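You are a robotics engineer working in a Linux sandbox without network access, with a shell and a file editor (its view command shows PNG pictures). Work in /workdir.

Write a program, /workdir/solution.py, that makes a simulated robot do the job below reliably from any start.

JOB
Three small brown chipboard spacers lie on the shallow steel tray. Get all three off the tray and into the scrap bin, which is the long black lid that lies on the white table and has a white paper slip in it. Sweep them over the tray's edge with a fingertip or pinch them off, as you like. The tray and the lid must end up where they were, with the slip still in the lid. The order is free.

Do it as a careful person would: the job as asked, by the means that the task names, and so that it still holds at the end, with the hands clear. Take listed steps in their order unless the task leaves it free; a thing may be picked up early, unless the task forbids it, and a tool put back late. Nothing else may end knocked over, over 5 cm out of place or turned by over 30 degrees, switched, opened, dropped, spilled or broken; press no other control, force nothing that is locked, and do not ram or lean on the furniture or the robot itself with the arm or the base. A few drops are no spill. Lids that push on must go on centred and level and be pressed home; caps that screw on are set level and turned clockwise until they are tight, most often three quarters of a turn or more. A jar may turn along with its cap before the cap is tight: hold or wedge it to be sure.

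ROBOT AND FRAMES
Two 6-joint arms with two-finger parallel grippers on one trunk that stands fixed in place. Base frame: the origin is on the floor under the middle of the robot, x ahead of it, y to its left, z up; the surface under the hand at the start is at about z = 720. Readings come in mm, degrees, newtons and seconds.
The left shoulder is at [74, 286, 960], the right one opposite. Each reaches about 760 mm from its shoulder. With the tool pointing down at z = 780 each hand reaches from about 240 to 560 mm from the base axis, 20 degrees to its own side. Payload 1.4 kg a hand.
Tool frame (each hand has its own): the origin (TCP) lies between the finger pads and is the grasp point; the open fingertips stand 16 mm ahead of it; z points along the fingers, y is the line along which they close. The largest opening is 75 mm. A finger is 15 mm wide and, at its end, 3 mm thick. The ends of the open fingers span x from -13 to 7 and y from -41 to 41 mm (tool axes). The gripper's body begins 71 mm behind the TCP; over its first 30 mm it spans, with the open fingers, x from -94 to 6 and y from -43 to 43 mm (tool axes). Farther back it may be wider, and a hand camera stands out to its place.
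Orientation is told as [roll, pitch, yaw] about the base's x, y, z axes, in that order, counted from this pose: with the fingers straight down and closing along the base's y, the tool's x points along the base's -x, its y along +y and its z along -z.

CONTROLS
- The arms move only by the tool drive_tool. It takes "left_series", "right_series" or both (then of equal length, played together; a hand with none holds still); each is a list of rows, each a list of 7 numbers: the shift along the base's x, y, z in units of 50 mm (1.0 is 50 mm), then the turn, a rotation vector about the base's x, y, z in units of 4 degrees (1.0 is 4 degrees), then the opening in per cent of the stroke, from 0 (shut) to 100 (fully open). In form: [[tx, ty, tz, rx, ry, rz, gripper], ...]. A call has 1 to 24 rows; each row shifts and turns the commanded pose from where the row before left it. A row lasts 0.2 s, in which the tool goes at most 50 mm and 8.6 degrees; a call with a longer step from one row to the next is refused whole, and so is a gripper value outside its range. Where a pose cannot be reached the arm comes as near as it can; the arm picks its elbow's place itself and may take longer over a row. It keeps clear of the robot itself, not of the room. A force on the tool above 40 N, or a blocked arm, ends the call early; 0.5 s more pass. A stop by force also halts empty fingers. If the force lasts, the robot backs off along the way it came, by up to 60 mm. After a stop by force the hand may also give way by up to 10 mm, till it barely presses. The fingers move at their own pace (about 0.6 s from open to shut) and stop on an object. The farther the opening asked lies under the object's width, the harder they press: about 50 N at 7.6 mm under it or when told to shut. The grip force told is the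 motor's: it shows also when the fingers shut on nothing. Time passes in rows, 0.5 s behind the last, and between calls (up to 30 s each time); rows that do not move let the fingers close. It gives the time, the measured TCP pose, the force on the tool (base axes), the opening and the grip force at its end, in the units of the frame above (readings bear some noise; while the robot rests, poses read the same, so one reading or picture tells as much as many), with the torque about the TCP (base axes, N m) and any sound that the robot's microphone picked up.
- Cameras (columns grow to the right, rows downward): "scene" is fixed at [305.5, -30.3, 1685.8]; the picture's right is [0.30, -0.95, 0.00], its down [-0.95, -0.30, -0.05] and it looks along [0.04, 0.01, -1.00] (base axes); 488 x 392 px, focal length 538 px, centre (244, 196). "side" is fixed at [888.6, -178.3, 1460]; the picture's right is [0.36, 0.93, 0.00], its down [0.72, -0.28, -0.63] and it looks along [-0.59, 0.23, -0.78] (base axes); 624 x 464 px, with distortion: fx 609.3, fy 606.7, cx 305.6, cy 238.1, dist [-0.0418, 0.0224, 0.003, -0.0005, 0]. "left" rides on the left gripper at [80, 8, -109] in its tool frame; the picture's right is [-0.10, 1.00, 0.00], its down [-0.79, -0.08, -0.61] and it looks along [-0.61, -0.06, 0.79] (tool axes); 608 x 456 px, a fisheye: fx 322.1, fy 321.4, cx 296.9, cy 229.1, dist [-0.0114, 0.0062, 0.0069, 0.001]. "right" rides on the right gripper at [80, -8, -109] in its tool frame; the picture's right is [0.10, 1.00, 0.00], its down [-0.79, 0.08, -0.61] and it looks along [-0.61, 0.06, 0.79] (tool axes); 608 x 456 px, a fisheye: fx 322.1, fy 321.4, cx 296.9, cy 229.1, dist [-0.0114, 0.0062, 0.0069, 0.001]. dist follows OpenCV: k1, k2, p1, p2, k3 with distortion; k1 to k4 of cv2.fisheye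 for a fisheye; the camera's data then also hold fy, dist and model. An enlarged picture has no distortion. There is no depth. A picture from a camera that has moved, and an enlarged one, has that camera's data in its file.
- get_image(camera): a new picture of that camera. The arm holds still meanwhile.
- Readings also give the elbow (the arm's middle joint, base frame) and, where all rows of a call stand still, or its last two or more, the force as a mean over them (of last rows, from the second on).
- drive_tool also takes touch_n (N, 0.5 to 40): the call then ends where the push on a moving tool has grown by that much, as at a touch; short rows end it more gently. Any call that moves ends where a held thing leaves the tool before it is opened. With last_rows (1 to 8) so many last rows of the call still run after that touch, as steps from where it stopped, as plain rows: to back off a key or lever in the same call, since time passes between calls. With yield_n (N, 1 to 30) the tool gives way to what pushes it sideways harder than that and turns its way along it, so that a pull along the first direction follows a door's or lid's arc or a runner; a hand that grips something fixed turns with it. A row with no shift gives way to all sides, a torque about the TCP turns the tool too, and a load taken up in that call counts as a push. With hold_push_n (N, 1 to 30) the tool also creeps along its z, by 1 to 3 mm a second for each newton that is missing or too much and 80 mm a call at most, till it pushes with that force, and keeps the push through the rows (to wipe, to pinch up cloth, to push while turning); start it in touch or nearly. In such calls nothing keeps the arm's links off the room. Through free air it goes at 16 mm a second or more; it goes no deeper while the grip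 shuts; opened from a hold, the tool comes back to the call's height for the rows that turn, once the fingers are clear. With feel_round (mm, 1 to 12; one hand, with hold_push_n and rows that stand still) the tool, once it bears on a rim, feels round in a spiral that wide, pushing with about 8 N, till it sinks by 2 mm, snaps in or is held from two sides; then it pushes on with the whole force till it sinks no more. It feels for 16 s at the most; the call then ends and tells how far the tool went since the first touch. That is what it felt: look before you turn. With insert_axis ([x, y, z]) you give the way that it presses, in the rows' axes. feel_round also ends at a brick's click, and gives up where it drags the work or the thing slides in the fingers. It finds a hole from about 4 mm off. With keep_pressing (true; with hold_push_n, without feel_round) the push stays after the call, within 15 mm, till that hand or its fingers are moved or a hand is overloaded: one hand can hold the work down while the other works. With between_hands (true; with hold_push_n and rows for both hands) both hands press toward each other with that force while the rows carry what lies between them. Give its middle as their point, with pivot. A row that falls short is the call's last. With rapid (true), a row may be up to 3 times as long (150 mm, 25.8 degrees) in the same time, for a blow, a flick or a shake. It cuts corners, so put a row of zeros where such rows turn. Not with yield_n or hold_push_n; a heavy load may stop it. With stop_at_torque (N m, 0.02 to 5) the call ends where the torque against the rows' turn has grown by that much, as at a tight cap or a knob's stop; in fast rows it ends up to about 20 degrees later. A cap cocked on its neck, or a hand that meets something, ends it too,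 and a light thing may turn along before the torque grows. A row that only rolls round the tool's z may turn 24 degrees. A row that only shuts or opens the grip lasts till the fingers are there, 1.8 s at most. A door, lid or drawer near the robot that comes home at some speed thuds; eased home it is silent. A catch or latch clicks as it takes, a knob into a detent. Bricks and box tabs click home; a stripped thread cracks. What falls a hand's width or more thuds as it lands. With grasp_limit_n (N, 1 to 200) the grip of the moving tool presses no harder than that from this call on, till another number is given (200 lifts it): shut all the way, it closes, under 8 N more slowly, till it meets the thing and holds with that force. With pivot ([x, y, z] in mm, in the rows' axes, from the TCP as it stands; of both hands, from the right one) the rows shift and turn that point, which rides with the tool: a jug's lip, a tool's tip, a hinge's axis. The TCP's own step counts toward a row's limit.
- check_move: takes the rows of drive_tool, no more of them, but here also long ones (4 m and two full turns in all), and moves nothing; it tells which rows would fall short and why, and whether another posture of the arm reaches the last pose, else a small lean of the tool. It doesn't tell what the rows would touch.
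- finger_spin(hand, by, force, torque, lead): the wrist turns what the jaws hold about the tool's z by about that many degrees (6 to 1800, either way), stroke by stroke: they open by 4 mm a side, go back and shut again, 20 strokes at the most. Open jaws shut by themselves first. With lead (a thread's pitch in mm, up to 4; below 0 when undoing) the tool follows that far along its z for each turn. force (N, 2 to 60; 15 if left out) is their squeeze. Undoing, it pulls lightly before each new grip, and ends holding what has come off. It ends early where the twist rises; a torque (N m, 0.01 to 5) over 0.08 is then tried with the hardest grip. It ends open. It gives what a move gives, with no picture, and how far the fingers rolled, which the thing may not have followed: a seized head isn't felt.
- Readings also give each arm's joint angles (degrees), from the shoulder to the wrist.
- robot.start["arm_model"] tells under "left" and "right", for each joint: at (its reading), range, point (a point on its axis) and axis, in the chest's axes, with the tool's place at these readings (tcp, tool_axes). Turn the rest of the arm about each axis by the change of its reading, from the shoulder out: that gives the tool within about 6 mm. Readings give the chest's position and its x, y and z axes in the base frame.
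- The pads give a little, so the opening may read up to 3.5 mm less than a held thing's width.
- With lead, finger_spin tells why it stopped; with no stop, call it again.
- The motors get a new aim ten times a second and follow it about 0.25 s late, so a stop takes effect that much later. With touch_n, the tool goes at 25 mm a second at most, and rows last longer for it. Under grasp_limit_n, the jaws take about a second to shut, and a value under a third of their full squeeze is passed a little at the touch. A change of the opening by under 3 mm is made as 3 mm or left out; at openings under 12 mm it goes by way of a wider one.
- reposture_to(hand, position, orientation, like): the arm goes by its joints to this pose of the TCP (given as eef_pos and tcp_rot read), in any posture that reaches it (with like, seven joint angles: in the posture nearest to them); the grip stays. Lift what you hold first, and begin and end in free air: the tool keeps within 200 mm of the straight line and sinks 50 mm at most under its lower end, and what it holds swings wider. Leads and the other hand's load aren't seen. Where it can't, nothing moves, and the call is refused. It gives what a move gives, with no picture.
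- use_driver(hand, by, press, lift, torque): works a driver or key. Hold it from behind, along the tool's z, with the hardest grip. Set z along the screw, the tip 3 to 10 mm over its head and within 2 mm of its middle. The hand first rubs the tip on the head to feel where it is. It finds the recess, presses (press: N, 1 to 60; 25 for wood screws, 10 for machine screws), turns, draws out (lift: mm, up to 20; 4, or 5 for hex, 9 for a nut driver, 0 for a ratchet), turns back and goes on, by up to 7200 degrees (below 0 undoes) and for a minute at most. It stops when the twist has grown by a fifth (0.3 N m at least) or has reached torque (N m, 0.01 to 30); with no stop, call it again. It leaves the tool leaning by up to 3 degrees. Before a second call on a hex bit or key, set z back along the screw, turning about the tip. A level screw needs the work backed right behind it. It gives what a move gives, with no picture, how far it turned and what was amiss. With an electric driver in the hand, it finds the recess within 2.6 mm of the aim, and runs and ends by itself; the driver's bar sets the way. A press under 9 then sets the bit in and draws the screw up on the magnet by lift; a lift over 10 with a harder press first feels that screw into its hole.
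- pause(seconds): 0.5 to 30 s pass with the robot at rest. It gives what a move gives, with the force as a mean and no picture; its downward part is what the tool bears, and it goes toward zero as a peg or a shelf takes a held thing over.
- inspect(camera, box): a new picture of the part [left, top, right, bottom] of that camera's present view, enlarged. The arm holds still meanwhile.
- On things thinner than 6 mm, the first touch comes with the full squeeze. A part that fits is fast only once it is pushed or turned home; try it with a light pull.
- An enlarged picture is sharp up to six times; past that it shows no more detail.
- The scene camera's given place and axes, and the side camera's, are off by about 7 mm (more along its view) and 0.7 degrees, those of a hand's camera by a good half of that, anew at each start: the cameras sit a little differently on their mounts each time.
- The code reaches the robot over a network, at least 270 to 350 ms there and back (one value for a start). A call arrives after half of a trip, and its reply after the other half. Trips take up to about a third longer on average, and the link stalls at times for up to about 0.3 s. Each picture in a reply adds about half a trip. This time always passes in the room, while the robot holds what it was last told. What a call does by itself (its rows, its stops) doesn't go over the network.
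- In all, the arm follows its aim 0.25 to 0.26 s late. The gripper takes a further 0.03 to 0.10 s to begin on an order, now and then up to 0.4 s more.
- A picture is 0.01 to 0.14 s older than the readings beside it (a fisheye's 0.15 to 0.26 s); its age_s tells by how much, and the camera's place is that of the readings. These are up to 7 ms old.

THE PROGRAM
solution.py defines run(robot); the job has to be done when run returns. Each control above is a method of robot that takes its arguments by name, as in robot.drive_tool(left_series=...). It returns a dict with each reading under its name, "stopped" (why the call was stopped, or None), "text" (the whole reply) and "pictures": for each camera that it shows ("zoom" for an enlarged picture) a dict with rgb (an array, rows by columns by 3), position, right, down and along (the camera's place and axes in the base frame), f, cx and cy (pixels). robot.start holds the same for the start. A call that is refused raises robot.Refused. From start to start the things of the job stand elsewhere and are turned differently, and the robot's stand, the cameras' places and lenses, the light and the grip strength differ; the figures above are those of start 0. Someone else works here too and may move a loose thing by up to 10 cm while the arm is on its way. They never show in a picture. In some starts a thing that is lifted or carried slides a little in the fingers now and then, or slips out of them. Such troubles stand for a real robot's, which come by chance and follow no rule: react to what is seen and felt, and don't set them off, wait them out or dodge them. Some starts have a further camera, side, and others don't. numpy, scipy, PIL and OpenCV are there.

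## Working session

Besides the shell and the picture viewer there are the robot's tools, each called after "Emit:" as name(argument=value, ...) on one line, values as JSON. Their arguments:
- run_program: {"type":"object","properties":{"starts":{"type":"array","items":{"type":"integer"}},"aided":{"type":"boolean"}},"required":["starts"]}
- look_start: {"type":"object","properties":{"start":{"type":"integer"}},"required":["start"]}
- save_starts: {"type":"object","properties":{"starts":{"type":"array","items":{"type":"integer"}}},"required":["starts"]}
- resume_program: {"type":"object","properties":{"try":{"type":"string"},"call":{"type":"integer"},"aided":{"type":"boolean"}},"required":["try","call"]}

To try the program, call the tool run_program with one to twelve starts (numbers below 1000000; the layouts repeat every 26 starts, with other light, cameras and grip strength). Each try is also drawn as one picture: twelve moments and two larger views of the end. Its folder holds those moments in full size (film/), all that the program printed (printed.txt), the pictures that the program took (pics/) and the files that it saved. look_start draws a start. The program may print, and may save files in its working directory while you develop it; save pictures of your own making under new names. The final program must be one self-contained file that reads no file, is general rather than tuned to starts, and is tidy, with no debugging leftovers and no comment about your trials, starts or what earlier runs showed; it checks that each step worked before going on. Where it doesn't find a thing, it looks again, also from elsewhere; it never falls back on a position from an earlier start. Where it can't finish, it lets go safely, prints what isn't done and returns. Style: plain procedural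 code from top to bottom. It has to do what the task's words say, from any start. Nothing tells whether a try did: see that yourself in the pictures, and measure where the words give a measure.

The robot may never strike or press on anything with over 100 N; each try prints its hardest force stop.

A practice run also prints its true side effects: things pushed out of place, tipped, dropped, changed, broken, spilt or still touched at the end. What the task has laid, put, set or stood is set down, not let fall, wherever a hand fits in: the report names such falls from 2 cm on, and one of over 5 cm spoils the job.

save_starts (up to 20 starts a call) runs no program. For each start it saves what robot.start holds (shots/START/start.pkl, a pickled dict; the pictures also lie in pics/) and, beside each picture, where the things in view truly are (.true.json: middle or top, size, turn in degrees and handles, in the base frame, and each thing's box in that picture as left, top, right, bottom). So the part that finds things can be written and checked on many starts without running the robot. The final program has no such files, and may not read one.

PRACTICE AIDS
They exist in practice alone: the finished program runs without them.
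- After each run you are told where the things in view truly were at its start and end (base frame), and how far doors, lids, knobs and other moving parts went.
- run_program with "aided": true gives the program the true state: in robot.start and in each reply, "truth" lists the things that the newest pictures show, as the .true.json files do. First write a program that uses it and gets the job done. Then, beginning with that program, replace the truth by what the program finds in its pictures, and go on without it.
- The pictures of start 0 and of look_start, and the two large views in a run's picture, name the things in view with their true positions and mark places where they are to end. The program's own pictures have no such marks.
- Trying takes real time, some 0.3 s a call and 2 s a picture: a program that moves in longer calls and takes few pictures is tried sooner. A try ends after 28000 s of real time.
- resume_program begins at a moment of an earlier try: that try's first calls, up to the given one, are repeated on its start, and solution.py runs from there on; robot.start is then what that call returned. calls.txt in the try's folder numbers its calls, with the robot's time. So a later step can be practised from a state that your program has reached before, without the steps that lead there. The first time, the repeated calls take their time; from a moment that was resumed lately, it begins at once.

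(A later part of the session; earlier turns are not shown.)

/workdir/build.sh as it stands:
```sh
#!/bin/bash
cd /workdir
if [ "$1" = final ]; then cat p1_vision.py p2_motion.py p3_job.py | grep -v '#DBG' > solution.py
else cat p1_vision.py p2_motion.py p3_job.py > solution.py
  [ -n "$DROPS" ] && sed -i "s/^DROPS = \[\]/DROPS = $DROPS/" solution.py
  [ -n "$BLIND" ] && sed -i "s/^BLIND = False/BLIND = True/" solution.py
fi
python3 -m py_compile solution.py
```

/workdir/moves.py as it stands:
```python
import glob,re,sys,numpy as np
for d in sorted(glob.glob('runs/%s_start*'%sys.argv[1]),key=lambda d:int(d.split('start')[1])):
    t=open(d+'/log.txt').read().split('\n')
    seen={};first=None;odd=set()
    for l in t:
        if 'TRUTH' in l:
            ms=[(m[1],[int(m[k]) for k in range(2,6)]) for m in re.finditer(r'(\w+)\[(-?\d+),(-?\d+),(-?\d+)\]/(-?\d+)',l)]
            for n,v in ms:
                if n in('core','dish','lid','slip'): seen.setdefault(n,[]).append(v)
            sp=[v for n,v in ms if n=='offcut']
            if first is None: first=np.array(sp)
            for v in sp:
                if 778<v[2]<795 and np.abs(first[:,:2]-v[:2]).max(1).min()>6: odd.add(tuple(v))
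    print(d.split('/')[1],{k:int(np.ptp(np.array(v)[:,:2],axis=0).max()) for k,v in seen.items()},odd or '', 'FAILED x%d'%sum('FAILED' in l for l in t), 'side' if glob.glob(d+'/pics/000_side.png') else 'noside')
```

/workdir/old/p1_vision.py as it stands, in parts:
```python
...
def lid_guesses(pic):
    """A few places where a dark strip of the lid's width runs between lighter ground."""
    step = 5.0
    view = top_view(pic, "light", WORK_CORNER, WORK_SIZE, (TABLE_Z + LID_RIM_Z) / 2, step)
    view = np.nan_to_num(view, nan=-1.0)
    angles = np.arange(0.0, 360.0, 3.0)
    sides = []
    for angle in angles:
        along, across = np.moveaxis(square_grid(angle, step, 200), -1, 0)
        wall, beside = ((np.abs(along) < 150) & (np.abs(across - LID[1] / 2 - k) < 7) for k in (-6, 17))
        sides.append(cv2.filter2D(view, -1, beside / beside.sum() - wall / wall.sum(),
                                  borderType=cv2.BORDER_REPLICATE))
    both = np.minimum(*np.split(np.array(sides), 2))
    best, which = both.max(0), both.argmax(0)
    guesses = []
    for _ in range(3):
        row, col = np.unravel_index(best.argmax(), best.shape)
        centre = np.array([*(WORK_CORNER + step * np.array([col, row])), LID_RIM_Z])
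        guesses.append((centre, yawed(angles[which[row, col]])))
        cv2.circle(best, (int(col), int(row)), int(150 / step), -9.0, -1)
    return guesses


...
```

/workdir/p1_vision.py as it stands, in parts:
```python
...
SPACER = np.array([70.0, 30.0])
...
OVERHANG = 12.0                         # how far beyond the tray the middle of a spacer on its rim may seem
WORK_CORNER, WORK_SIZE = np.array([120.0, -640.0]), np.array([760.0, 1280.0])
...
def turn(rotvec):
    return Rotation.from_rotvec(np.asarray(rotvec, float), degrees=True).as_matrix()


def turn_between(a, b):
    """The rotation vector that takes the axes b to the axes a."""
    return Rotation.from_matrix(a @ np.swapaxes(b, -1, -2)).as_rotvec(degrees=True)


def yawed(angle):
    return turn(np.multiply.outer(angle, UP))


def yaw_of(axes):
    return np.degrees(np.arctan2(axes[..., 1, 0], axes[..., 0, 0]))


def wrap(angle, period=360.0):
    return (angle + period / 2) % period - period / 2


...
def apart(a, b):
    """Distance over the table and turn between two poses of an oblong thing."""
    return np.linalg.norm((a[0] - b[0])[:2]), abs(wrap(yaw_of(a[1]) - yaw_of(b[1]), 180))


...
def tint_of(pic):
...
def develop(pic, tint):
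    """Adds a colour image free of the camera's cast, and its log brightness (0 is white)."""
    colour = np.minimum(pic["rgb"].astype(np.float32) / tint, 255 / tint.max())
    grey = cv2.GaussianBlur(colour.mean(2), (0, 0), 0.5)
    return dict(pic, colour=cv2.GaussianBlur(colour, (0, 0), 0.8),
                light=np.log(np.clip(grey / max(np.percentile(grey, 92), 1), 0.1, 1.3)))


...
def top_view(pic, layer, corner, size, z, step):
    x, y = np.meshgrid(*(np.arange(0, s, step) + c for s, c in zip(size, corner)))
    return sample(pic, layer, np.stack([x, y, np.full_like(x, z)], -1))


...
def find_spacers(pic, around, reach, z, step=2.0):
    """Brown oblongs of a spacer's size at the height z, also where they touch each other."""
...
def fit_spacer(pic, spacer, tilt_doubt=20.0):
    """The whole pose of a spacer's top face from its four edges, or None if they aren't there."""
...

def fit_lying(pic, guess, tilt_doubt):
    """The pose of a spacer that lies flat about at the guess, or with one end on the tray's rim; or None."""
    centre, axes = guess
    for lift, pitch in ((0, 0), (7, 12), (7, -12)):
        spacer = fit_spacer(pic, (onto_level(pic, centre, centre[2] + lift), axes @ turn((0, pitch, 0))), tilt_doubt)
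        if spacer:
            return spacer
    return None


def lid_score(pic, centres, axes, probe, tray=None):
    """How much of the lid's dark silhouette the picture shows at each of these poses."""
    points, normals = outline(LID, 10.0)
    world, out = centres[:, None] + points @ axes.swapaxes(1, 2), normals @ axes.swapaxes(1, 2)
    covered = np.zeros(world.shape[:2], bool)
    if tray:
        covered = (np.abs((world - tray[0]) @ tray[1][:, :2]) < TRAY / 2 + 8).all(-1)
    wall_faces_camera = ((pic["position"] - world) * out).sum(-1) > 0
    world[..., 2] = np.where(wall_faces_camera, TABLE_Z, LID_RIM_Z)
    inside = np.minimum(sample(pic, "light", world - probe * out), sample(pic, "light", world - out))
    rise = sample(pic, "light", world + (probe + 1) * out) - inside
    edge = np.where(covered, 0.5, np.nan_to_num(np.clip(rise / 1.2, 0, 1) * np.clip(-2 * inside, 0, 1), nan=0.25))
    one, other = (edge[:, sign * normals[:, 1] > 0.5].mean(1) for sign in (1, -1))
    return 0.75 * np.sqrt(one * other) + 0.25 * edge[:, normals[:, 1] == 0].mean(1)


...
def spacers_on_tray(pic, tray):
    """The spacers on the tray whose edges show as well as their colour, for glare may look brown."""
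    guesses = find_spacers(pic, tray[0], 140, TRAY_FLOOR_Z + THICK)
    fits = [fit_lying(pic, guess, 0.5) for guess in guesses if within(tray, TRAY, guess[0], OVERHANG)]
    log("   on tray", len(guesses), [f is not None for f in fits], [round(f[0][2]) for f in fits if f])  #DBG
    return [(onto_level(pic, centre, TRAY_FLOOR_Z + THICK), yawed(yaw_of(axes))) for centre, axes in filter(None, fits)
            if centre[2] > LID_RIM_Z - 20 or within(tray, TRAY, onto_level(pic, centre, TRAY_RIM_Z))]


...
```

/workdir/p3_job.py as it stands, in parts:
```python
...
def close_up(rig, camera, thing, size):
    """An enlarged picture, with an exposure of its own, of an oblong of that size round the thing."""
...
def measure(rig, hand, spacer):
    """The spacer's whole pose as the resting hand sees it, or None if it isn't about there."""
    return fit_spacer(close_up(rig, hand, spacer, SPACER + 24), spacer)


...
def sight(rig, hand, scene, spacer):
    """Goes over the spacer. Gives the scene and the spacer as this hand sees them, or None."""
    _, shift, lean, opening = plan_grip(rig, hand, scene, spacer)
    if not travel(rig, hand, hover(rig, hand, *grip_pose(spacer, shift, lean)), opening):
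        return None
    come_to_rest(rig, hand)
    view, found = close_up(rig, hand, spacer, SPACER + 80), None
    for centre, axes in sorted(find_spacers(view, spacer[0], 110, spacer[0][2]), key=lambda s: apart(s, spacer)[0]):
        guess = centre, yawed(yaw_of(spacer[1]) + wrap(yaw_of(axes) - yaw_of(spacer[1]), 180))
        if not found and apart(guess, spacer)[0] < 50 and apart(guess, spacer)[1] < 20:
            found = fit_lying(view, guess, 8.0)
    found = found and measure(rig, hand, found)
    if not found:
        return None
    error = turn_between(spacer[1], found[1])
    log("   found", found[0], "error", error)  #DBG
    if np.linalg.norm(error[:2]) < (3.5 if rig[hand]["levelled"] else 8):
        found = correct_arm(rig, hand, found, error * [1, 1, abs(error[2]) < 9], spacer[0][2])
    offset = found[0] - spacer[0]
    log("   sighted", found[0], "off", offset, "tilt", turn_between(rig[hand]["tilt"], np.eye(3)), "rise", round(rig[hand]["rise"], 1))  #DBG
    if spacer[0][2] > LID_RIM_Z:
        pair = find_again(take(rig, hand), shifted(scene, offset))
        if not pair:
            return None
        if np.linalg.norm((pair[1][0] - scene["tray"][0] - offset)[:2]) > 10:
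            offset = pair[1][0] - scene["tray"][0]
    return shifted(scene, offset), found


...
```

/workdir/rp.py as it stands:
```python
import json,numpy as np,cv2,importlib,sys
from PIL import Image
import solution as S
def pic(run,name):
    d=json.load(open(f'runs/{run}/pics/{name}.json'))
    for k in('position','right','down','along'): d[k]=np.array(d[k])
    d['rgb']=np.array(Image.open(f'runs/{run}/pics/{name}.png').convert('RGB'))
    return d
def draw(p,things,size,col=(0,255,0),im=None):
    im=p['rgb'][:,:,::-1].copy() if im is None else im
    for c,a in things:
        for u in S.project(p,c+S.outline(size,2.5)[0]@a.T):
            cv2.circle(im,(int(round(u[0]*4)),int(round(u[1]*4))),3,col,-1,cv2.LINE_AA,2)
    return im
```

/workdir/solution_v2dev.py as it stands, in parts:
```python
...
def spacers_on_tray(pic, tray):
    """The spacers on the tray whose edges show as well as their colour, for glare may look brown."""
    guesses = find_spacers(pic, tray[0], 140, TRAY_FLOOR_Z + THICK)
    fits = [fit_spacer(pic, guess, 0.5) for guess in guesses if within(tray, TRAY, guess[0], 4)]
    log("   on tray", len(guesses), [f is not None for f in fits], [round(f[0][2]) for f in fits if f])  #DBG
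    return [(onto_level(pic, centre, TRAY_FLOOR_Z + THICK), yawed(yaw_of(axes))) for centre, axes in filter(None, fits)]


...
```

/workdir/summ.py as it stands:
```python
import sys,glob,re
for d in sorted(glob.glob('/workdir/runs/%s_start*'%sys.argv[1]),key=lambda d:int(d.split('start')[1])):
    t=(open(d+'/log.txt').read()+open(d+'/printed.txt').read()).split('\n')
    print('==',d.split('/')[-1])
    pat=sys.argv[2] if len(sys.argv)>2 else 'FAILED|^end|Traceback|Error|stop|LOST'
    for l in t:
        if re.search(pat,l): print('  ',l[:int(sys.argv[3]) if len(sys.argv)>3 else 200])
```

Emit:
run_program(starts=[22,23,24,25,14,16], aided=true)

```text
start 22: the program crashed; ended at 0 s after 0 calls; force stops 0; side effects: none; picture: runs/015_start22/film.png
truly, at the start (base frame, mm): chipboard offcut middle [273.0, 91.0, 782.0], turned 69.0 degrees; long black lid middle [458.0, 84.0, 748.0], turned 69.0 degrees; chipboard offcut middle [295.0, 147.0, 782.0], turned 69.0 degrees; chipboard offcut middle [316.0, 203.0, 782.0], turned 69.0 degrees; steel glue dish middle [295.0, 147.0, 783.0], turned -21.0 degrees; white paper slip middle [535.0, 109.0, 725.0], its own corners [[568.0, 70.0, 724.0], [586.0, 116.0, 724.0], [502.0, 148.0, 724.0], [484.0, 102.0, 724.0]], 100% lying open; empty tape core middle [353.0, -270.0, 729.0], turned 90.0 degrees
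truly, at the end (base frame, mm): chipboard offcut middle [273.0, 91.0, 782.0], turned 69.0 degrees; long black lid middle [458.0, 84.0, 748.0], turned 69.0 degrees; chipboard offcut middle [295.0, 147.0, 782.0], turned 69.0 degrees; chipboard offcut middle [316.0, 203.0, 782.0], turned 69.0 degrees; steel glue dish middle [295.0, 147.0, 783.0], turned -21.0 degrees; white paper slip middle [535.0, 109.0, 725.0], its own corners [[568.0, 70.0, 724.0], [586.0, 116.0, 724.0], [502.0, 148.0, 724.0], [484.0, 102.0, 724.0]], 100% lying open; empty tape core middle [353.0, -270.0, 729.0], turned 90.0 degrees
Traceback (most recent call last):
  File "solution.py", line 344
    view = top_view(pic, "light", OVERHANG = 12.0                         # how far beyond the tray the middle of a spacer on its rim may seem
                                             ^^^^^^^^^^^^^^^^^^^^^^^^^^^^^^^^^^^^^^^^^^^^^^^^^^^^^^^^^^^^^^^^^^^^^^^^^^^^^^^^^^^^^^^^^^^^^^^^^
SyntaxError: invalid syntax. Perhaps you forgot a comma?

start 23: the program crashed; ended at 0 s after 0 calls; force stops 0; side effects: none; picture: runs/015_start23/film.png
truly, at the start (base frame, mm): chipboard offcut middle [280.0, -51.0, 782.0], turned 102.0 degrees; long black lid middle [439.0, 43.0, 748.0], turned 102.0 degrees; chipboard offcut middle [268.0, 7.0, 782.0], turned 102.0 degrees; chipboard offcut middle [256.0, 66.0, 782.0], turned 102.0 degrees; steel glue dish middle [268.0, 7.0, 783.0], turned 12.0 degrees; empty tape core middle [450.0, -215.0, 729.0], turned 90.0 degrees; white paper slip middle [490.0, 106.0, 725.0], its own corners [[539.0, 90.0, 724.0], [529.0, 139.0, 724.0], [441.0, 121.0, 724.0], [451.0, 72.0, 724.0]], 100% lying open
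truly, at the end (base frame, mm): chipboard offcut middle [280.0, -51.0, 782.0], turned 102.0 degrees; long black lid middle [439.0, 43.0, 748.0], turned 102.0 degrees; chipboard offcut middle [268.0, 7.0, 782.0], turned 102.0 degrees; chipboard offcut middle [256.0, 66.0, 782.0], turned 102.0 degrees; steel glue dish middle [268.0, 7.0, 783.0], turned 12.0 degrees; empty tape core middle [450.0, -215.0, 729.0], turned 90.0 degrees; white paper slip middle [490.0, 106.0, 725.0], its own corners [[539.0, 90.0, 724.0], [529.0, 139.0, 724.0], [441.0, 121.0, 724.0], [451.0, 72.0, 724.0]], 100% lying open
Traceback (most recent call last):
  File "solution.py", line 344
    view = top_view(pic, "light", OVERHANG = 12.0                         # how far beyond the tray the middle of a spacer on its rim may seem
                                             ^^^^^^^^^^^^^^^^^^^^^^^^^^^^^^^^^^^^^^^^^^^^^^^^^^^^^^^^^^^^^^^^^^^^^^^^^^^^^^^^^^^^^^^^^^^^^^^^^
SyntaxError: invalid syntax. Perhaps you forgot a comma?

start 24: the program crashed; ended at 0 s after 0 calls; force stops 0; side effects: none; picture: runs/015_start24/film.png
truly, at the start (base frame, mm): chipboard offcut middle [265.0, 155.0, 782.0], turned 90.0 degrees; long black lid middle [440.0, 213.0, 748.0], turned 90.0 degrees; chipboard offcut middle [265.0, 215.0, 782.0], turned 90.0 degrees; chipboard offcut middle [266.0, 275.0, 782.0], turned 90.0 degrees; steel glue dish middle [265.0, 215.0, 783.0], turned 0.0 degrees; white paper slip middle [503.0, 263.0, 725.0], its own corners [[548.0, 238.0, 724.0], [548.0, 288.0, 724.0], [458.0, 289.0, 724.0], [458.0, 239.0, 724.0]], 100% lying open; empty tape core middle [335.0, -220.0, 729.0], turned 90.0 degrees
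truly, at the end (base frame, mm): chipboard offcut middle [265.0, 155.0, 782.0], turned 90.0 degrees; long black lid middle [440.0, 213.0, 748.0], turned 90.0 degrees; chipboard offcut middle [265.0, 215.0, 782.0], turned 90.0 degrees; chipboard offcut middle [266.0, 275.0, 782.0], turned 90.0 degrees; steel glue dish middle [265.0, 215.0, 783.0], turned 0.0 degrees; white paper slip middle [503.0, 263.0, 725.0], its own corners [[548.0, 238.0, 724.0], [548.0, 288.0, 724.0], [458.0, 289.0, 724.0], [458.0, 239.0, 724.0]], 100% lying open; empty tape core middle [335.0, -220.0, 729.0], turned 90.0 degrees
Traceback (most recent call last):
  File "solution.py", line 344
    view = top_view(pic, "light", OVERHANG = 12.0                         # how far beyond the tray the middle of a spacer on its rim may seem
                                             ^^^^^^^^^^^^^^^^^^^^^^^^^^^^^^^^^^^^^^^^^^^^^^^^^^^^^^^^^^^^^^^^^^^^^^^^^^^^^^^^^^^^^^^^^^^^^^^^^
SyntaxError: invalid syntax. Perhaps you forgot a comma?

start 25: the program crashed; ended at 0 s after 0 calls; force stops 0; side effects: none; picture: runs/015_start25/film.png
truly, at the start (base frame, mm): chipboard offcut middle [304.0, 70.0, 782.0], turned 26.0 degrees; long black lid middle [435.0, -60.0, 748.0], turned 26.0 degrees; chipboard offcut middle [358.0, 97.0, 782.0], turned 26.0 degrees; chipboard offcut middle [412.0, 123.0, 782.0], turned 26.0 degrees; steel glue dish middle [358.0, 97.0, 783.0], turned -64.0 degrees; white paper slip middle [508.0, -94.0, 725.0], its own corners [[506.0, -145.0, 724.0], [550.0, -123.0, 724.0], [511.0, -42.0, 724.0], [466.0, -64.0, 724.0]], 100% lying open
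truly, at the end (base frame, mm): chipboard offcut middle [304.0, 70.0, 782.0], turned 26.0 degrees; long black lid middle [435.0, -60.0, 748.0], turned 26.0 degrees; chipboard offcut middle [358.0, 97.0, 782.0], turned 26.0 degrees; chipboard offcut middle [412.0, 123.0, 782.0], turned 26.0 degrees; steel glue dish middle [358.0, 97.0, 783.0], turned -64.0 degrees; white paper slip middle [508.0, -94.0, 725.0], its own corners [[506.0, -145.0, 724.0], [550.0, -123.0, 724.0], [511.0, -42.0, 724.0], [466.0, -64.0, 724.0]], 100% lying open
Traceback (most recent call last):
  File "solution.py", line 344
    view = top_view(pic, "light", OVERHANG = 12.0                         # how far beyond the tray the middle of a spacer on its rim may seem
                                             ^^^^^^^^^^^^^^^^^^^^^^^^^^^^^^^^^^^^^^^^^^^^^^^^^^^^^^^^^^^^^^^^^^^^^^^^^^^^^^^^^^^^^^^^^^^^^^^^^
SyntaxError: invalid syntax. Perhaps you forgot a comma?

start 14: the program crashed; ended at 0 s after 0 calls; force stops 0; side effects: none; picture: runs/015_start14/film.png
truly, at the start (base frame, mm): chipboard offcut middle [323.0, 84.0, 782.0], turned 78.0 degrees; long black lid middle [507.0, 105.0, 748.0], turned 78.0 degrees; chipboard offcut middle [336.0, 143.0, 782.0], turned 78.0 degrees; chipboard offcut middle [349.0, 202.0, 782.0], turned 78.0 degrees; steel glue dish middle [336.0, 143.0, 783.0], turned -12.0 degrees; empty tape core middle [487.0, -220.0, 729.0], turned 90.0 degrees; white paper slip middle [579.0, 141.0, 725.0], its own corners [[618.0, 107.0, 724.0], [628.0, 156.0, 724.0], [540.0, 175.0, 724.0], [530.0, 127.0, 724.0]], 100% lying open
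truly, at the end (base frame, mm): chipboard offcut middle [323.0, 84.0, 782.0], turned 78.0 degrees; long black lid middle [507.0, 105.0, 748.0], turned 78.0 degrees; chipboard offcut middle [336.0, 143.0, 782.0], turned 78.0 degrees; chipboard offcut middle [349.0, 202.0, 782.0], turned 78.0 degrees; steel glue dish middle [336.0, 143.0, 783.0], turned -12.0 degrees; empty tape core middle [487.0, -220.0, 729.0], turned 90.0 degrees; white paper slip middle [579.0, 141.0, 725.0], its own corners [[618.0, 107.0, 724.0], [628.0, 156.0, 724.0], [540.0, 175.0, 724.0], [530.0, 127.0, 724.0]], 100% lying open
Traceback (most recent call last):
  File "solution.py", line 344
    view = top_view(pic, "light", OVERHANG = 12.0                         # how far beyond the tray the middle of a spacer on its rim may seem
                                             ^^^^^^^^^^^^^^^^^^^^^^^^^^^^^^^^^^^^^^^^^^^^^^^^^^^^^^^^^^^^^^^^^^^^^^^^^^^^^^^^^^^^^^^^^^^^^^^^^
SyntaxError: invalid syntax. Perhaps you forgot a comma?

start 16: the program crashed; ended at 0 s after 0 calls; force stops 0; side effects: none; picture: runs/015_start16/film.png
truly, at the start (base frame, mm): chipboard offcut middle [384.0, -156.0, 782.0], turned 131.0 degrees; long black lid middle [478.0, 3.0, 748.0], turned 131.0 degrees; chipboard offcut middle [345.0, -111.0, 782.0], turned 131.0 degrees; chipboard offcut middle [306.0, -65.0, 782.0], turned 131.0 degrees; steel glue dish middle [345.0, -111.0, 783.0], turned 41.0 degrees; empty tape core middle [450.0, -416.0, 729.0], turned 90.0 degrees; white paper slip middle [492.0, 82.0, 725.0], its own corners [[543.0, 93.0, 724.0], [510.0, 130.0, 724.0], [442.0, 72.0, 724.0], [475.0, 34.0, 724.0]], 100% lying open
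truly, at the end (base frame, mm): chipboard offcut middle [384.0, -156.0, 782.0], turned 131.0 degrees; long black lid middle [478.0, 3.0, 748.0], turned 131.0 degrees; chipboard offcut middle [345.0, -111.0, 782.0], turned 131.0 degrees; chipboard offcut middle [306.0, -65.0, 782.0], turned 131.0 degrees; steel glue dish middle [345.0, -111.0, 783.0], turned 41.0 degrees; empty tape core middle [450.0, -416.0, 729.0], turned 90.0 degrees; white paper slip middle [492.0, 82.0, 725.0], its own corners [[543.0, 93.0, 724.0], [510.0, 130.0, 724.0], [442.0, 72.0, 724.0], [475.0, 34.0, 724.0]], 100% lying open
Traceback (most recent call last):
  File "solution.py", line 344
    view = top_view(pic, "light", OVERHANG = 12.0                         # how far beyond the tray the middle of a spacer on its rim may seem
                                             ^^^^^^^^^^^^^^^^^^^^^^^^^^^^^^^^^^^^^^^^^^^^^^^^^^^^^^^^^^^^^^^^^^^^^^^^^^^^^^^^^^^^^^^^^^^^^^^^^
SyntaxError: invalid syntax. Perhaps you forgot a comma?
```

```bash
cd /workdir && python3 - <<'E'
p=open('p1_vision.py').read()
a='''top_view(pic, "light", OVERHANG = 12.0                         # how far beyond the tray the middle of a spacer on its rim may seem
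WORK_CORNER'''
assert a in p
p=p.replace(a,'top_view(pic, "light", WORK_CORNER')
open('p1_vision.py','w').write(p)
E
DROPS="[(10,25),0,(0,-28),0,(25,30),0]" ./build.sh && python3 - <<'E'
import sys; sys.path.insert(0,'/workdir')
import os; os.chdir('/workdir')
from rp import *
for n,c,y in (('087_zoom',[299,69.3,784],-4),('149_zoom',[307.3,103.4,784],-12)):
    p=pic('014_start15',n); p=S.develop(p,S.tint_of(pic('014_start15','000_left')))
    for g in S.find_spacers(p,np.array(c,float),110,784.):
        f=S.fit_lying(p,g,8.0)
        print(n,g[0],round(S.yaw_of(g[1])),f and (f[0].round(1),S.turn_between(f[1],S.yawed(S.yaw_of(f[1]))).round(1)))
E
```

```text
087_zoom [313.   59.3 784. ] 176 (array([293.8,  62.1, 798.4]), array([  0.2, -11.7,   0.1]))
149_zoom [313.3  87.4 784. ] 168 None
149_zoom [335.3 113.4 784. ] 176 (array([368.4, 111.7, 735.5]), array([ 0.8, -1.9,  0. ]))
```

```bash
cd /workdir && python3 - <<'E'
from rp import *
p=pic('014_start15','149_zoom'); p=S.develop(p,S.tint_of(pic('014_start15','000_left')))
print(p['position'],p['rgb'].shape)
im=None
for z,col in ((784.,(0,0,255)),(794.,(0,255,0))):
    gs=S.find_spacers(p,np.array([307.3,103.4,784]),110,z)
    im=draw(p,gs,S.SPACER,col,im)
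    for g in gs:
        for pitch in (0,12,-12):
            f=S.fit_spacer(p,(g[0],g[1]@S.turn((0,pitch,0))),8.0)
            print(z,pitch,g[0],round(S.yaw_of(g[1])),f and (f[0].round(1),S.turn_between(f[1],S.yawed(S.yaw_of(f[1]))).round(1)))
cv2.imwrite('view/a.png',im)
E
```

```text
[244.2 121.9 948.3] (608, 608, 3)
784.0 0 [313.3  87.4 784. ] 168 None
784.0 12 [313.3  87.4 784. ] 168 None
784.0 -12 [313.3  87.4 784. ] 168 None
784.0 0 [335.3 113.4 784. ] 176 (array([368.4, 111.7, 735.5]), array([ 0.8, -1.9,  0. ]))
784.0 12 [335.3 113.4 784. ] 176 (array([364.1, 112. , 733.5]), array([ -0.4, -18.9,   0.1]))
784.0 -12 [335.3 113.4 784. ] 176 (array([366.8, 111.9, 734.9]), array([ 0.3, -6.7,  0. ]))
794.0 0 [305.3  91.4 794. ] 168 (array([299.4,  92.9, 800.5]), array([ -1.1, -14.4,   0.2]))
794.0 12 [305.3  91.4 794. ] 168 (array([299.3,  93. , 800.5]), array([ -1. , -14.4,   0.2]))
794.0 -12 [305.3  91.4 794. ] 168 (array([299.4,  93.1, 801.2]), array([ -1.7, -12.1,   0. ]))
```

View /workdir/view/a.png

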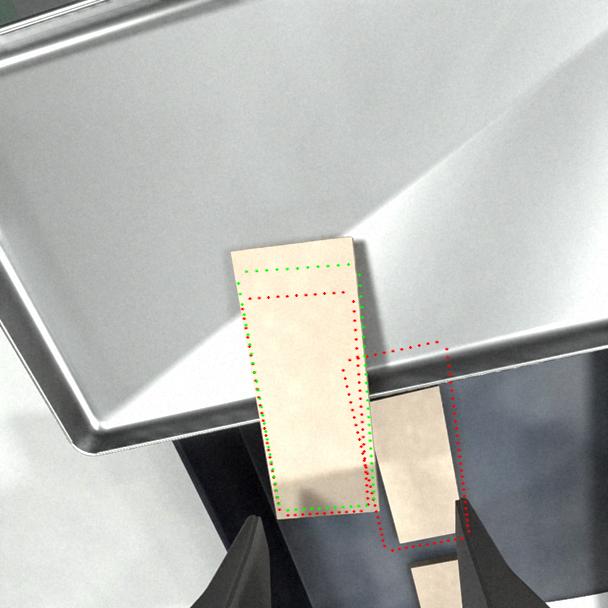

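```bash
cd /workdir && python3 - <<'E'
p=open('p1_vision.py').read()
old=p[p.index('def fit_lying('):p.index('def lid_score(')]
new='''def spot_spacer(pic, expected):
    """The spacer that lies about as expected, flat or with one end up on the tray's rim; or None."""
    for z in expected[0][2] + np.array([0.0, 10.0]):
        for centre, axes in sorted(find_spacers(pic, expected[0], 110, z), key=partial(apart, expected)):
            guess = centre, yawed(yaw_of(expected[1]) + wrap(yaw_of(axes) - yaw_of(expected[1]), 180))
            distance, angle = apart(guess, expected)
            spacer = distance < 50 and angle < 20 and fit_spacer(pic, guess, 8.0)
            if spacer and abs(spacer[0][2] - z) < 22:
                return spacer
    return None


'''
p=p.replace(old,new)
p=p.replace("fit_lying(pic, guess, 0.5)","fit_spacer(pic, guess, 0.5)")
open('p1_vision.py','w').write(p)
p=open('p3_job.py').read()
old=p[p.index('    view, found = close_up(rig, hand, spacer, SPACER + 80), None'):p.index('    found = found and measure(')]
p=p.replace(old,'    found = spot_spacer(close_up(rig, hand, spacer, SPACER + 80), spacer)\n')
open('p3_job.py','w').write(p)
E
DROPS="[(10,25),0,(0,-28),0,(25,30),0]" ./build.sh && python3 -m pyflakes solution.py; python3 summ.py 011 'sighted' 200 | awk '{print $NF}' | tr '\n' ' '
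```

```text
011_start11 -1.6 -0.8 -1.0 011_start1054 -0.4 -1.4 0.4 0.3 0.5 0.5 0.1 0.2 0.2 0.3 0.3 0.3 011_start2095 -0.1 0.1 -0.3 011_start6259 -2.9 -4.8 -4.4 011_start7300 2.9 -0.1 2.9 2.8 011_start12505 0.3 0.4 -4.1 
python3.13: No module named pyflakes
```

Emit:
run_program(starts=[22,23,24,25,14,16], aided=true)

```text
start 22: the program ran to its end; ended at 282 s after 148 calls; force stops 0; side effects: none; picture: runs/016_start22/film.png
truly, at the start (base frame, mm): chipboard offcut middle [273.0, 91.0, 782.0], turned 69.0 degrees; long black lid middle [458.0, 84.0, 748.0], turned 69.0 degrees; chipboard offcut middle [295.0, 147.0, 782.0], turned 69.0 degrees; chipboard offcut middle [316.0, 203.0, 782.0], turned 69.0 degrees; steel glue dish middle [295.0, 147.0, 783.0], turned -21.0 degrees; white paper slip middle [535.0, 109.0, 725.0], its own corners [[568.0, 70.0, 724.0], [586.0, 116.0, 724.0], [502.0, 148.0, 724.0], [484.0, 102.0, 724.0]], 100% lying open; empty tape core middle [353.0, -270.0, 729.0], turned 90.0 degrees
truly, at the end (base frame, mm): chipboard offcut middle [385.0, 127.0, 726.0], turned 69.0 degrees; long black lid middle [458.0, 84.0, 748.0], turned 69.0 degrees; chipboard offcut middle [520.0, 34.0, 726.0], turned 69.0 degrees; chipboard offcut middle [456.0, 72.0, 726.0], turned 69.0 degrees; empty tape core middle [353.0, -270.0, 729.0], turned 90.0 degrees; steel glue dish middle [291.0, 149.0, 783.0], turned -21.0 degrees
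All spacers are in the lid.

start 23: the program ran to its end; ended at 235 s after 131 calls; force stops 0; side effects: none; picture: runs/016_start23/film.png
truly, at the start (base frame, mm): chipboard offcut middle [280.0, -51.0, 782.0], turned 102.0 degrees; long black lid middle [439.0, 43.0, 748.0], turned 102.0 degrees; chipboard offcut middle [268.0, 7.0, 782.0], turned 102.0 degrees; chipboard offcut middle [256.0, 66.0, 782.0], turned 102.0 degrees; steel glue dish middle [268.0, 7.0, 783.0], turned 12.0 degrees; empty tape core middle [450.0, -215.0, 729.0], turned 90.0 degrees; white paper slip middle [490.0, 106.0, 725.0], its own corners [[539.0, 90.0, 724.0], [529.0, 139.0, 724.0], [441.0, 121.0, 724.0], [451.0, 72.0, 724.0]], 100% lying open
truly, at the end (base frame, mm): chipboard offcut middle [365.0, 37.0, 726.0], turned 102.0 degrees; long black lid middle [439.0, 43.0, 748.0], turned 102.0 degrees; chipboard offcut middle [464.0, 19.0, 726.0], turned 102.0 degrees; chipboard offcut middle [457.0, 17.0, 731.0], turned 102.0 degrees
Not done: only 2 spacer(s) can be seen in the lid.

start 24: the program ran to its end; ended at 284 s after 166 calls; force stops 0; side effects: none; picture: runs/016_start24/film.png
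truly, at the start (base frame, mm): chipboard offcut middle [265.0, 155.0, 782.0], turned 90.0 degrees; long black lid middle [440.0, 213.0, 748.0], turned 90.0 degrees; chipboard offcut middle [265.0, 215.0, 782.0], turned 90.0 degrees; chipboard offcut middle [266.0, 275.0, 782.0], turned 90.0 degrees; steel glue dish middle [265.0, 215.0, 783.0], turned 0.0 degrees; white paper slip middle [503.0, 263.0, 725.0], its own corners [[548.0, 238.0, 724.0], [548.0, 288.0, 724.0], [458.0, 289.0, 724.0], [458.0, 239.0, 724.0]], 100% lying open; empty tape core middle [335.0, -220.0, 729.0], turned 90.0 degrees
truly, at the end (base frame, mm): chipboard offcut middle [365.0, 201.0, 726.0], turned 89.0 degrees; long black lid middle [440.0, 213.0, 748.0], turned 90.0 degrees; chipboard offcut middle [450.0, 198.0, 726.0], turned 89.0 degrees; chipboard offcut middle [527.0, 196.0, 726.0], turned 90.0 degrees; steel glue dish middle [264.0, 214.0, 783.0], turned 0.0 degrees; empty tape core middle [335.0, -220.0, 729.0], turned 90.0 degrees
All spacers are in the lid.

start 25: the program ran to its end; ended at 357 s after 182 calls; force stops 0; side effects: none; picture: runs/016_start25/film.png
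truly, at the start (base frame, mm): chipboard offcut middle [304.0, 70.0, 782.0], turned 26.0 degrees; long black lid middle [435.0, -60.0, 748.0], turned 26.0 degrees; chipboard offcut middle [358.0, 97.0, 782.0], turned 26.0 degrees; chipboard offcut middle [412.0, 123.0, 782.0], turned 26.0 degrees; steel glue dish middle [358.0, 97.0, 783.0], turned -64.0 degrees; white paper slip middle [508.0, -94.0, 725.0], its own corners [[506.0, -145.0, 724.0], [550.0, -123.0, 724.0], [511.0, -42.0, 724.0], [466.0, -64.0, 724.0]], 100% lying open
truly, at the end (base frame, mm): chipboard offcut middle [393.0, 4.0, 726.0], turned 26.0 degrees; long black lid middle [436.0, -60.0, 748.0], turned 26.0 degrees; chipboard offcut middle [425.0, -75.0, 726.0], turned 26.0 degrees; chipboard offcut middle [479.0, -149.0, 726.0], turned 26.0 degrees; empty tape core middle [450.0, -414.0, 729.0], turned 90.0 degrees
All spacers are in the lid.

start 14: the program ran to its end; ended at 267 s after 146 calls; force stops 0; side effects: none; picture: runs/016_start14/film.png
truly, at the start (base frame, mm): chipboard offcut middle [323.0, 84.0, 782.0], turned 78.0 degrees; long black lid middle [507.0, 105.0, 748.0], turned 78.0 degrees; chipboard offcut middle [336.0, 143.0, 782.0], turned 78.0 degrees; chipboard offcut middle [349.0, 202.0, 782.0], turned 78.0 degrees; steel glue dish middle [336.0, 143.0, 783.0], turned -12.0 degrees; empty tape core middle [487.0, -220.0, 729.0], turned 90.0 degrees; white paper slip middle [579.0, 141.0, 725.0], its own corners [[618.0, 107.0, 724.0], [628.0, 156.0, 724.0], [540.0, 175.0, 724.0], [530.0, 127.0, 724.0]], 100% lying open
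truly, at the end (base frame, mm): chipboard offcut middle [439.0, 134.0, 726.0], turned 78.0 degrees; long black lid middle [507.0, 105.0, 748.0], turned 78.0 degrees; chipboard offcut middle [344.0, 165.0, 782.0], turned 78.0 degrees; chipboard offcut middle [340.0, 177.0, 787.0], turned 77.0 degrees; steel glue dish middle [334.0, 143.0, 783.0], turned -12.0 degrees
Not done: 1 spacer(s) still lie outside the lid.

start 16: the program ran to its end; ended at 341 s after 173 calls; force stops 0; side effects: none; picture: runs/016_start16/film.png
truly, at the start (base frame, mm): chipboard offcut middle [384.0, -156.0, 782.0], turned 131.0 degrees; long black lid middle [478.0, 3.0, 748.0], turned 131.0 degrees; chipboard offcut middle [345.0, -111.0, 782.0], turned 131.0 degrees; chipboard offcut middle [306.0, -65.0, 782.0], turned 131.0 degrees; steel glue dish middle [345.0, -111.0, 783.0], turned 41.0 degrees; empty tape core middle [450.0, -416.0, 729.0], turned 90.0 degrees; white paper slip middle [492.0, 82.0, 725.0], its own corners [[543.0, 93.0, 724.0], [510.0, 130.0, 724.0], [442.0, 72.0, 724.0], [475.0, 34.0, 724.0]], 100% lying open
truly, at the end (base frame, mm): chipboard offcut middle [421.0, -43.0, 739.0], turned 36.0 degrees; long black lid middle [478.0, 3.0, 748.0], turned 131.0 degrees; chipboard offcut middle [501.0, 5.0, 726.0], turned 126.0 degrees; chipboard offcut middle [310.0, -32.0, 792.0], turned 129.0 degrees; empty tape core middle [450.0, -416.0, 729.0], turned 90.0 degrees; steel glue dish middle [344.0, -113.0, 783.0], turned 40.0 degrees
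Not done: 1 spacer(s) still lie outside the lid.
```

```bash
cd /workdir && python3 moves.py 016; for s in 23 14 16 25; do echo == $s; grep -E 'TRUTH|FAILED|DROPPED|survey|touch|laid' runs/016_start$s/log.txt | sed 's/core\[[^ ]* //; s/slip\[[^ ]*//; s/lid\[[^ ]* //; s/offcut//g; s/lid \[[^]]*\] //; s/ *$//' | uniq | cut -c1-150 | tail -24; done
```

```text
016_start14 {'dish': 2, 'lid': 0, 'core': 0, 'slip': 0} {(344, 165, 782, 78), (340, 177, 787, 77), (345, 165, 782, 78), (346, 165, 782, 78)} FAILED x9 side
016_start16 {'core': 0, 'dish': 2, 'lid': 0, 'slip': 1} {(310, -32, 792, 129), (335, -89, 787, 130), (335, -89, 787, 131)} FAILED x7 side
016_start22 {'core': 0, 'dish': 4, 'lid': 0, 'slip': 0} {(325, 165, 789, 68), (308, 166, 787, 69), (307, 166, 787, 68)} FAILED x2 side
016_start23 {'lid': 0, 'core': 0, 'dish': 2, 'slip': 1} {(267, 33, 782, 103), (267, 32, 782, 102), (267, 34, 782, 103), (258, 38, 787, 102)} FAILED x1 side
016_start24 {'core': 0, 'dish': 2, 'lid': 0, 'slip': 0} {(287, 298, 792, 90), (267, 242, 782, 90), (268, 241, 782, 90), (267, 239, 782, 90)} FAILED x2 side
016_start25 {'core': 0, 'lid': 1, 'dish': 2, 'slip': 1} {(443, 116, 792, 27), (380, 101, 782, 26), (380, 101, 787, 27)} FAILED x5 side
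== 23
   TRUTH dish[268,7,783]/12 [256,66,782]/102 [268,7,782]/102 [280,-51,782]/102
   touch -0.7
DROPPED (10, 25)
   TRUTH [255,66,782]/102 [267,34,782]/103 [280,-52,782]/102
survey scene tray [271.3  17.3 790. ] slip 1 todo [283.7 -44.2 784. ] [272.3  42.2 784. ] [260.6  74.8 784. ] done
   TRUTH dish[268,7,783]/12 [255,66,782]/102 [267,34,782]/103 [280,-52,782]/102
   touch -0.9
   laid -0.1 [-0.3 -0.4 -0.1]
   TRUTH [255,65,782]/102 [267,33,782]/103 [365,37,726]/102
survey scene tray [271.6  12.1 790. ] slip 1 todo [272.2  41.4 784. ] [260.5  73.9 784. ] done [370.9  43.6 728. ]
   TRUTH dish[268,6,783]/12 [255,65,782]/102 [267,33,782]/103 [365,37,726]/102
   touch 2.6
DROPPED (0, -28)
   TRUTH [258,38,787]/102 [267,32,782]/102 [365,37,726]/102
survey scene tray [270.5  14.6 790. ] slip 1 todo [262.8  46.2 784. ] done [372.3  44.  728. ]
FAILED sight
   TRUTH [258,38,787]/102 [267,32,782]/102 [365,37,726]/102
survey scene tray [270.9  15.4 790. ] slip 1 todo [262.8  46.1 784. ] done [371.6  43.7 728. ]
   TRUTH dish[267,6,783]/12 [258,38,787]/102 [267,32,782]/102 [365,37,726]/102
   touch -3.8
   laid -4.1 [-0.2  0.1 -4.1]
   TRUTH [365,37,726]/102 [457,17,731]/102 [464,19,726]/102
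   TRUTH dish[267,5,783]/12 [365,37,726]/102 [457,17,731]/102 [464,19,726]/102
survey scene tray [270.6  14.6 790. ] slip 1 todo done [464.3  22.  728. ] [372.3  44.  728. ]
== 14
survey scene tray [331.9 158.7 790. ] slip 1 todo [341.3 179.7 784. ] done [439.2 149.1 728. ]
   TRUTH dish[334,143,783]/-12 [340,177,787]/77 [344,165,782]/78 [439,134,726]/78
FAILED sight
   TRUTH dish[334,143,783]/-12 [340,177,787]/77 [344,165,782]/78 [439,134,726]/78
survey scene tray [331.8 158.5 790. ] slip 1 todo [341.3 179.8 784. ] done [437.9 149.1 728. ]
   TRUTH dish[334,143,783]/-12 [340,177,787]/77 [344,165,782]/78 [439,134,726]/78
FAILED sight
   TRUTH dish[334,143,783]/-12 [340,177,787]/77 [344,165,782]/78 [439,134,726]/78
survey scene tray [331.9 158.7 790. ] slip 1 todo [341.3 179.7 784. ] done [439.2 149.1 728. ]
   TRUTH dish[334,143,783]/-12 [340,177,787]/77 [344,165,782]/78 [439,134,726]/78
FAILED sight
   TRUTH dish[334,143,783]/-12 [340,177,787]/77 [344,165,782]/78 [439,134,726]/78
survey scene tray [331.9 158.7 790. ] slip 1 todo [341.3 179.8 784. ] done [439.2 149.1 728. ]
   TRUTH dish[334,143,783]/-12 [340,177,787]/77 [344,165,782]/78 [439,134,726]/78
FAILED sight
   TRUTH dish[334,143,783]/-12 [340,177,787]/77 [344,165,782]/78 [439,134,726]/78
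survey scene tray [331.8 158.5 790. ] slip 1 todo [341.3 179.8 784. ] done [438.7 149.4 728. ]
   TRUTH dish[334,143,783]/-12 [340,177,787]/77 [344,165,782]/78 [439,134,726]/78
FAILED sight
   TRUTH dish[334,143,783]/-12 [340,177,787]/77 [344,165,782]/78 [439,134,726]/78
survey scene tray [331.9 158.7 790. ] slip 1 todo [341.3 179.8 784. ] done [438.  149.4 728. ]
   TRUTH dish[334,143,783]/-12 [340,177,787]/77 [344,165,782]/78 [439,134,726]/78
FAILED sight
   TRUTH dish[334,143,783]/-12 [340,177,787]/77 [344,165,782]/78 [439,134,726]/78
== 16
survey scene tray [ 334.5 -118.5  790. ] slip 1 todo [298. -37. 784.] done [489.5  -5.5 728. ]
   TRUTH dish[344,-113,783]/40 [310,-32,792]/129 [421,-43,739]/36/tilt90 [501,5,726]/126
FAILED sight
   TRUTH dish[344,-113,783]/40 [310,-32,792]/129 [421,-43,739]/36/tilt90 [501,5,726]/126
survey scene tray [ 334.5 -118.5  790. ] slip 1 todo [298.1 -36.9 784. ] done [489.5  -5.5 728. ]
   TRUTH dish[344,-113,783]/40 [310,-32,792]/129 [421,-43,739]/36/tilt90 [501,5,726]/126
FAILED sight
   TRUTH dish[344,-113,783]/40 [310,-32,792]/129 [421,-43,739]/36/tilt90 [501,5,726]/126
survey scene tray [ 334.5 -118.5  790. ] slip 1 todo [298. -37. 784.] done [489.5  -5.5 728. ]
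   TRUTH dish[344,-113,783]/40 [310,-32,792]/129 [421,-43,739]/36/tilt90 [501,5,726]/126
FAILED sight
   TRUTH dish[344,-113,783]/40 [310,-32,792]/129 [421,-43,739]/36/tilt90 [501,5,726]/126
survey scene tray [ 334.5 -118.5  790. ] slip 1 todo [298. -37. 784.] done [489.5  -5.5 728. ]
   TRUTH dish[344,-113,783]/40 [310,-32,792]/129 [421,-43,739]/36/tilt90 [501,5,726]/126
FAILED sight
   TRUTH dish[344,-113,783]/40 [310,-32,792]/129 [421,-43,739]/36/tilt90 [501,5,726]/126
survey scene tray [ 334.5 -118.5  790. ] slip 1 todo [298.  -36.9 784. ] done [489.5  -5.5 728. ]
   TRUTH dish[344,-113,783]/40 [310,-32,792]/129 [421,-43,739]/36/tilt90 [501,5,726]/126
FAILED sight
   TRUTH dish[344,-113,783]/40 [310,-32,792]/129 [421,-43,739]/36/tilt90 [501,5,726]/126
survey scene tray [ 334.5 -118.5  790. ] slip 1 todo [297.9 -37.  784. ] done [489.5  -5.5 728. ]
   TRUTH dish[344,-113,783]/40 [310,-32,792]/129 [421,-43,739]/36/tilt90 [501,5,726]/126
FAILED sight
   TRUTH dish[344,-113,783]/40 [310,-32,792]/129 [421,-43,739]/36/tilt90 [501,5,726]/126
== 25
FAILED sight
   TRUTH [393,4,726]/26 [425,-75,726]/26 [443,116,792]/27
survey scene tray [366.   91.4 790. ] slip 1 todo [453.5 103.  784. ] done [432.5 -88.1 728. ] [402.5  -8.1 728. ]
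   TRUTH dish[359,99,783]/-64 [393,4,726]/26 [425,-75,726]/26 [443,116,792]/27
FAILED sight
   TRUTH [393,4,726]/26 [425,-75,726]/26 [443,116,792]/27
survey scene tray [366.   91.4 790. ] slip 1 todo [453.5 103.1 784. ] done [432. -87. 728.] [402.  -9. 728.]
   TRUTH dish[359,99,783]/-64 [393,4,726]/26 [425,-75,726]/26 [443,116,792]/27
FAILED sight
   TRUTH [393,4,726]/26 [425,-75,726]/26 [443,116,792]/27
survey scene tray [366.   91.4 790. ] slip 1 todo [453.5 103.1 784. ] done [432.5 -88.1 728. ] [402.5  -8.1 728. ]
   TRUTH dish[359,99,783]/-64 [393,4,726]/26 [425,-75,726]/26 [443,116,792]/27
FAILED sight
   TRUTH [393,4,726]/26 [425,-75,726]/26 [443,116,792]/27
survey scene tray [366.   91.4 790. ] slip 1 todo [453.5 103.1 784. ] done [432.5 -88.1 728. ] [402.5  -8.1 728. ]
   TRUTH dish[359,99,783]/-64 [393,4,726]/26 [425,-75,726]/26 [443,116,792]/27
FAILED sight
   TRUTH [393,4,726]/26 [425,-75,726]/26 [443,116,792]/27
survey scene tray [366.   91.4 790. ] slip 1 todo [453.5 103.1 784. ] done [432.5 -88.1 728. ] [402.5  -8.1 728. ]
   TRUTH dish[359,99,783]/-64 [393,4,726]/26 [425,-75,726]/26 [443,116,792]/27
   touch -5.6
   laid -6.3 [ 1.2  0.7 -6.3]
   TRUTH [393,4,726]/26 [425,-75,726]/26 [479,-149,726]/26
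survey scene tray [363.7  90.3 790. ] slip 1 todo done [ 486. -161.  728.] [432. -87. 728.] [402.  -9. 728.]
```

```bash
cd /workdir && grep -vE 'option|lid/tray' runs/016_start16/log.txt | grep -m1 -B22 'tilt90' | sed 's/core\[[^ ]* //; s/slip\[[^ ]*//; s/aim \[[^]]*\]//; s/read \[[^]]*\]//' | cut -c1-170; for s in 14 16 25; do ls runs/016_start$s/pics/*.png | sed 's/.*\///; s/.png//' | tail -12 | tr '\n' ' '; echo; done; grep -vE 'option|lid/tray|TRUTH' runs/016_start16/log.txt | tail -14 | cut -c1-170
```

```text
      53.1 right   [-1.4, -3.9, 40.5] tip [ 386.  -147.4  799.7] F [-0.1, -1.4, 1.4] w 46.3 q4 99.6 43.0  
   off [ 3.8 -1.6 -0. ] 19.7 twist [-0.2 -0.4  0.5]
      57.1 right   [-1.4, -3.9, 40.5] tip [ 386.  -147.1  779.9] F [-0.8, -2.2, 3.8] w 46.3 q4 101.1 39.3  
      58.3 right   [-1.4, -3.9, 40.5] tip [ 386.1 -147.2  779.6] F [0.1, -0.2, 6.2] w 46.3 q4 101.1 39.3  
      59.4 right   [-1.4, -3.9, 40.5] tip [ 386.1 -147.2  779.9] F [1.7, -1.2, 4.8] w 46.3 q4 101.1 39.3  
   touch -0.1
      61.6 right   [-1.6, -3.8, 40.5] tip [ 385.7 -147.   779.8] F [-1.6, -1.1, 4.9] w 29.4 q4 101.1 39.4  
   lay plan 4.5 [432.2 -39.9 724. ] [-60. -12. -52.] [-0.  0. -0.]
      64.6 right   [-1.2, -2.1, 40.4] tip [ 379.9 -149.9  824.5] F [0.7, 0.2, -2.6] w 29.4 q4 97.0 49.5  
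      66.8 right   [-1.3, -3.9, 37.6] tip [432.5 -40.5 825.2] F [-9.1, -7.6, 0.0] w 29.3 q4 58.4 64.5  
      69.1 right   [-1.3, -3.9, 37.1] tip [434.9 -38.  767.5] F [4.3, 3.3, 0.0] w 29.3 q4 63.0 55.2  
   lower 40 [2.7 1.9 3.5]
      70.8 right   [-1.2, -3.5, 37.1] tip [432.2 -39.9 736.6] F [0.2, -2.1, 1.3] w 29.3 q4 65.6 50.5  
   lower 12 [0.  0.  0.6]
      72.4 right   [-1.2, -3.4, 37.1] tip [432.4 -40.1 724.8] F [-1.1, -0.9, 3.1] w 29.3 q4 65.8 49.0  
      73.7 right   [-1.2, -3.3, 37.1] tip [432.3 -40.2 724.3] F [-3.4, -3.1, 4.9] w 29.1 q4 65.7 49.0  
      74.7 right   [-1.2, -3.3, 37.1] tip [432.3 -40.2 724.6] F [-4.2, -2.6, 4.0] w 29.1 q4 65.7 49.1  
   laid 0.6 [ 0.1 -0.3  0.6]
      75.7 right   [-1.2, -3.3, 37.1] tip [431.8 -40.3 725.6] F [2.1, 1.6, 0.5] w 29.1 q4 65.7 49.2  
      76.8 right   [-1.2, -3.3, 37.1] tip [431.8 -40.4 725.3] F [-1.8, -1.7, 1.5] w 42.2 q4 65.7 49.3  
      79.7 right   [-1.1, -1.4, 37.1] tip [426.  -44.9 822.1] F [0.4, 0.5, -2.5] w 42.2 q4 57.1 67.0  
      83.1 right   [-0.5, 0.1, -0.1] tip [ 189.3 -459.4  983.2] F [-3.1, 3.3, -3.4] w 75.0 q4 107.7 80.0  
   TRUTH dish[344,-112,783]/40 lid[478,3,748]/131 offcut[305,-66,782]/130 offcut[335,-89,787]/130/tilt8 offcut[421,-43,739]/-22/tilt90
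152_scene 153_zoom 158_zoom 159_zoom 160_right 162_scene 163_zoom 166_zoom 167_zoom 169_right 171_scene 172_zoom 
186_scene 187_zoom 190_zoom 191_zoom 192_left 195_scene 196_zoom 199_zoom 200_zoom 201_left 203_scene 204_zoom 
176_zoom 180_zoom 181_zoom 182_right 185_scene 186_zoom 190_zoom 191_zoom 192_right 197_zoom 213_scene 214_zoom 
   found [307.2 -28.  783.5] error [-0.9 -1.   0.4]
   sighted [308.3 -29.1 784. ] off [10.3  7.9  0. ] tilt [-0.2 -1.9 -4.4] rise -10.3
   again: tray [20.2  2.5] 0.6
FAILED sight
      322.0 left aim [ 190.  460. 1000.] read [188.9, 460.6, 1000.3] [-0.1, -0.3, -0.3] tip [189.5 460.5 974.1] F [-2.1, -3.9, -3.9] w 75.0 q4 107.2 80.5  
   on tray 1 [True] [789]
survey scene lid [463.5  -7.5 776. ] tray [ 334.5 -118.5  790. ] slip 1 todo [297.9 -37.  784. ] done [489.5  -5.5 728. ]
      332.0 left aim [313.7 -24.7 848.3] read [313.6, -20.3, 852.2] [1.1, 0.8, 42.4] tip [313.8 -20.3 825.9] F [-4.1, 6.1, -1.1] w 39.0 q4 87.2 58.2  
   found [311.8 -32.9 784.7] error [ 0.8  1.  -0.4]
   sighted [310.7 -32.1 784. ] off [12.8  4.9  0. ] tilt [ 0.5 -0.9 -4.8] rise -10.8
   again: tray [26.2  0. ] 0.52
FAILED sight
      338.8 left aim [ 190.  460. 1000.] read [188.1, 461.0, 1000.9] [0.2, -0.2, 0.2] tip [188.4 461.2 974.1] F [-0.6, -1.4, -3.3] w 75.0 q4 107.3 80.5  
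   on tray 1 [True] [788]
```

```bash
cd /workdir && grep -E ' 7[0-9]\.[0-9] s' runs/016_start16/calls.txt; cp solution.py solution_dev.py; cat > solution.py <<'E'
import numpy as np
def show(tag,r):
    t=r.get("truth")
    if t is not None:
        t=t["things"] if isinstance(t,dict) else t
        print(tag,[(np.round(x["centre"],1).tolist(),x.get("yaw"),x.get("tilt")) for x in t if "offcut" in x["name"] and x["centre"][2]<770])
def run(robot):
    r=robot.start
    print(r["right_eef_pos"],r["right_width"])
    r=robot.pause(seconds=5)
    show("held",robot.get_image(camera="right"))
    robot.inspect(camera="right",box=[230,150,370,260])
    r=robot.drive_tool(right_series=[[0,0,0,0,0,0,56]]);print(r["right_eef_pos"],r["right_width"])
    show("open",robot.get_image(camera="right"))
    robot.inspect(camera="right",box=[230,150,370,260])
E
```

```text
38 70.8 s drive_tool
39 72.4 s drive_tool
40 73.7 s drive_tool
41 74.7 s drive_tool
42 75.7 s drive_tool
43 76.8 s drive_tool
44 79.7 s drive_tool
```

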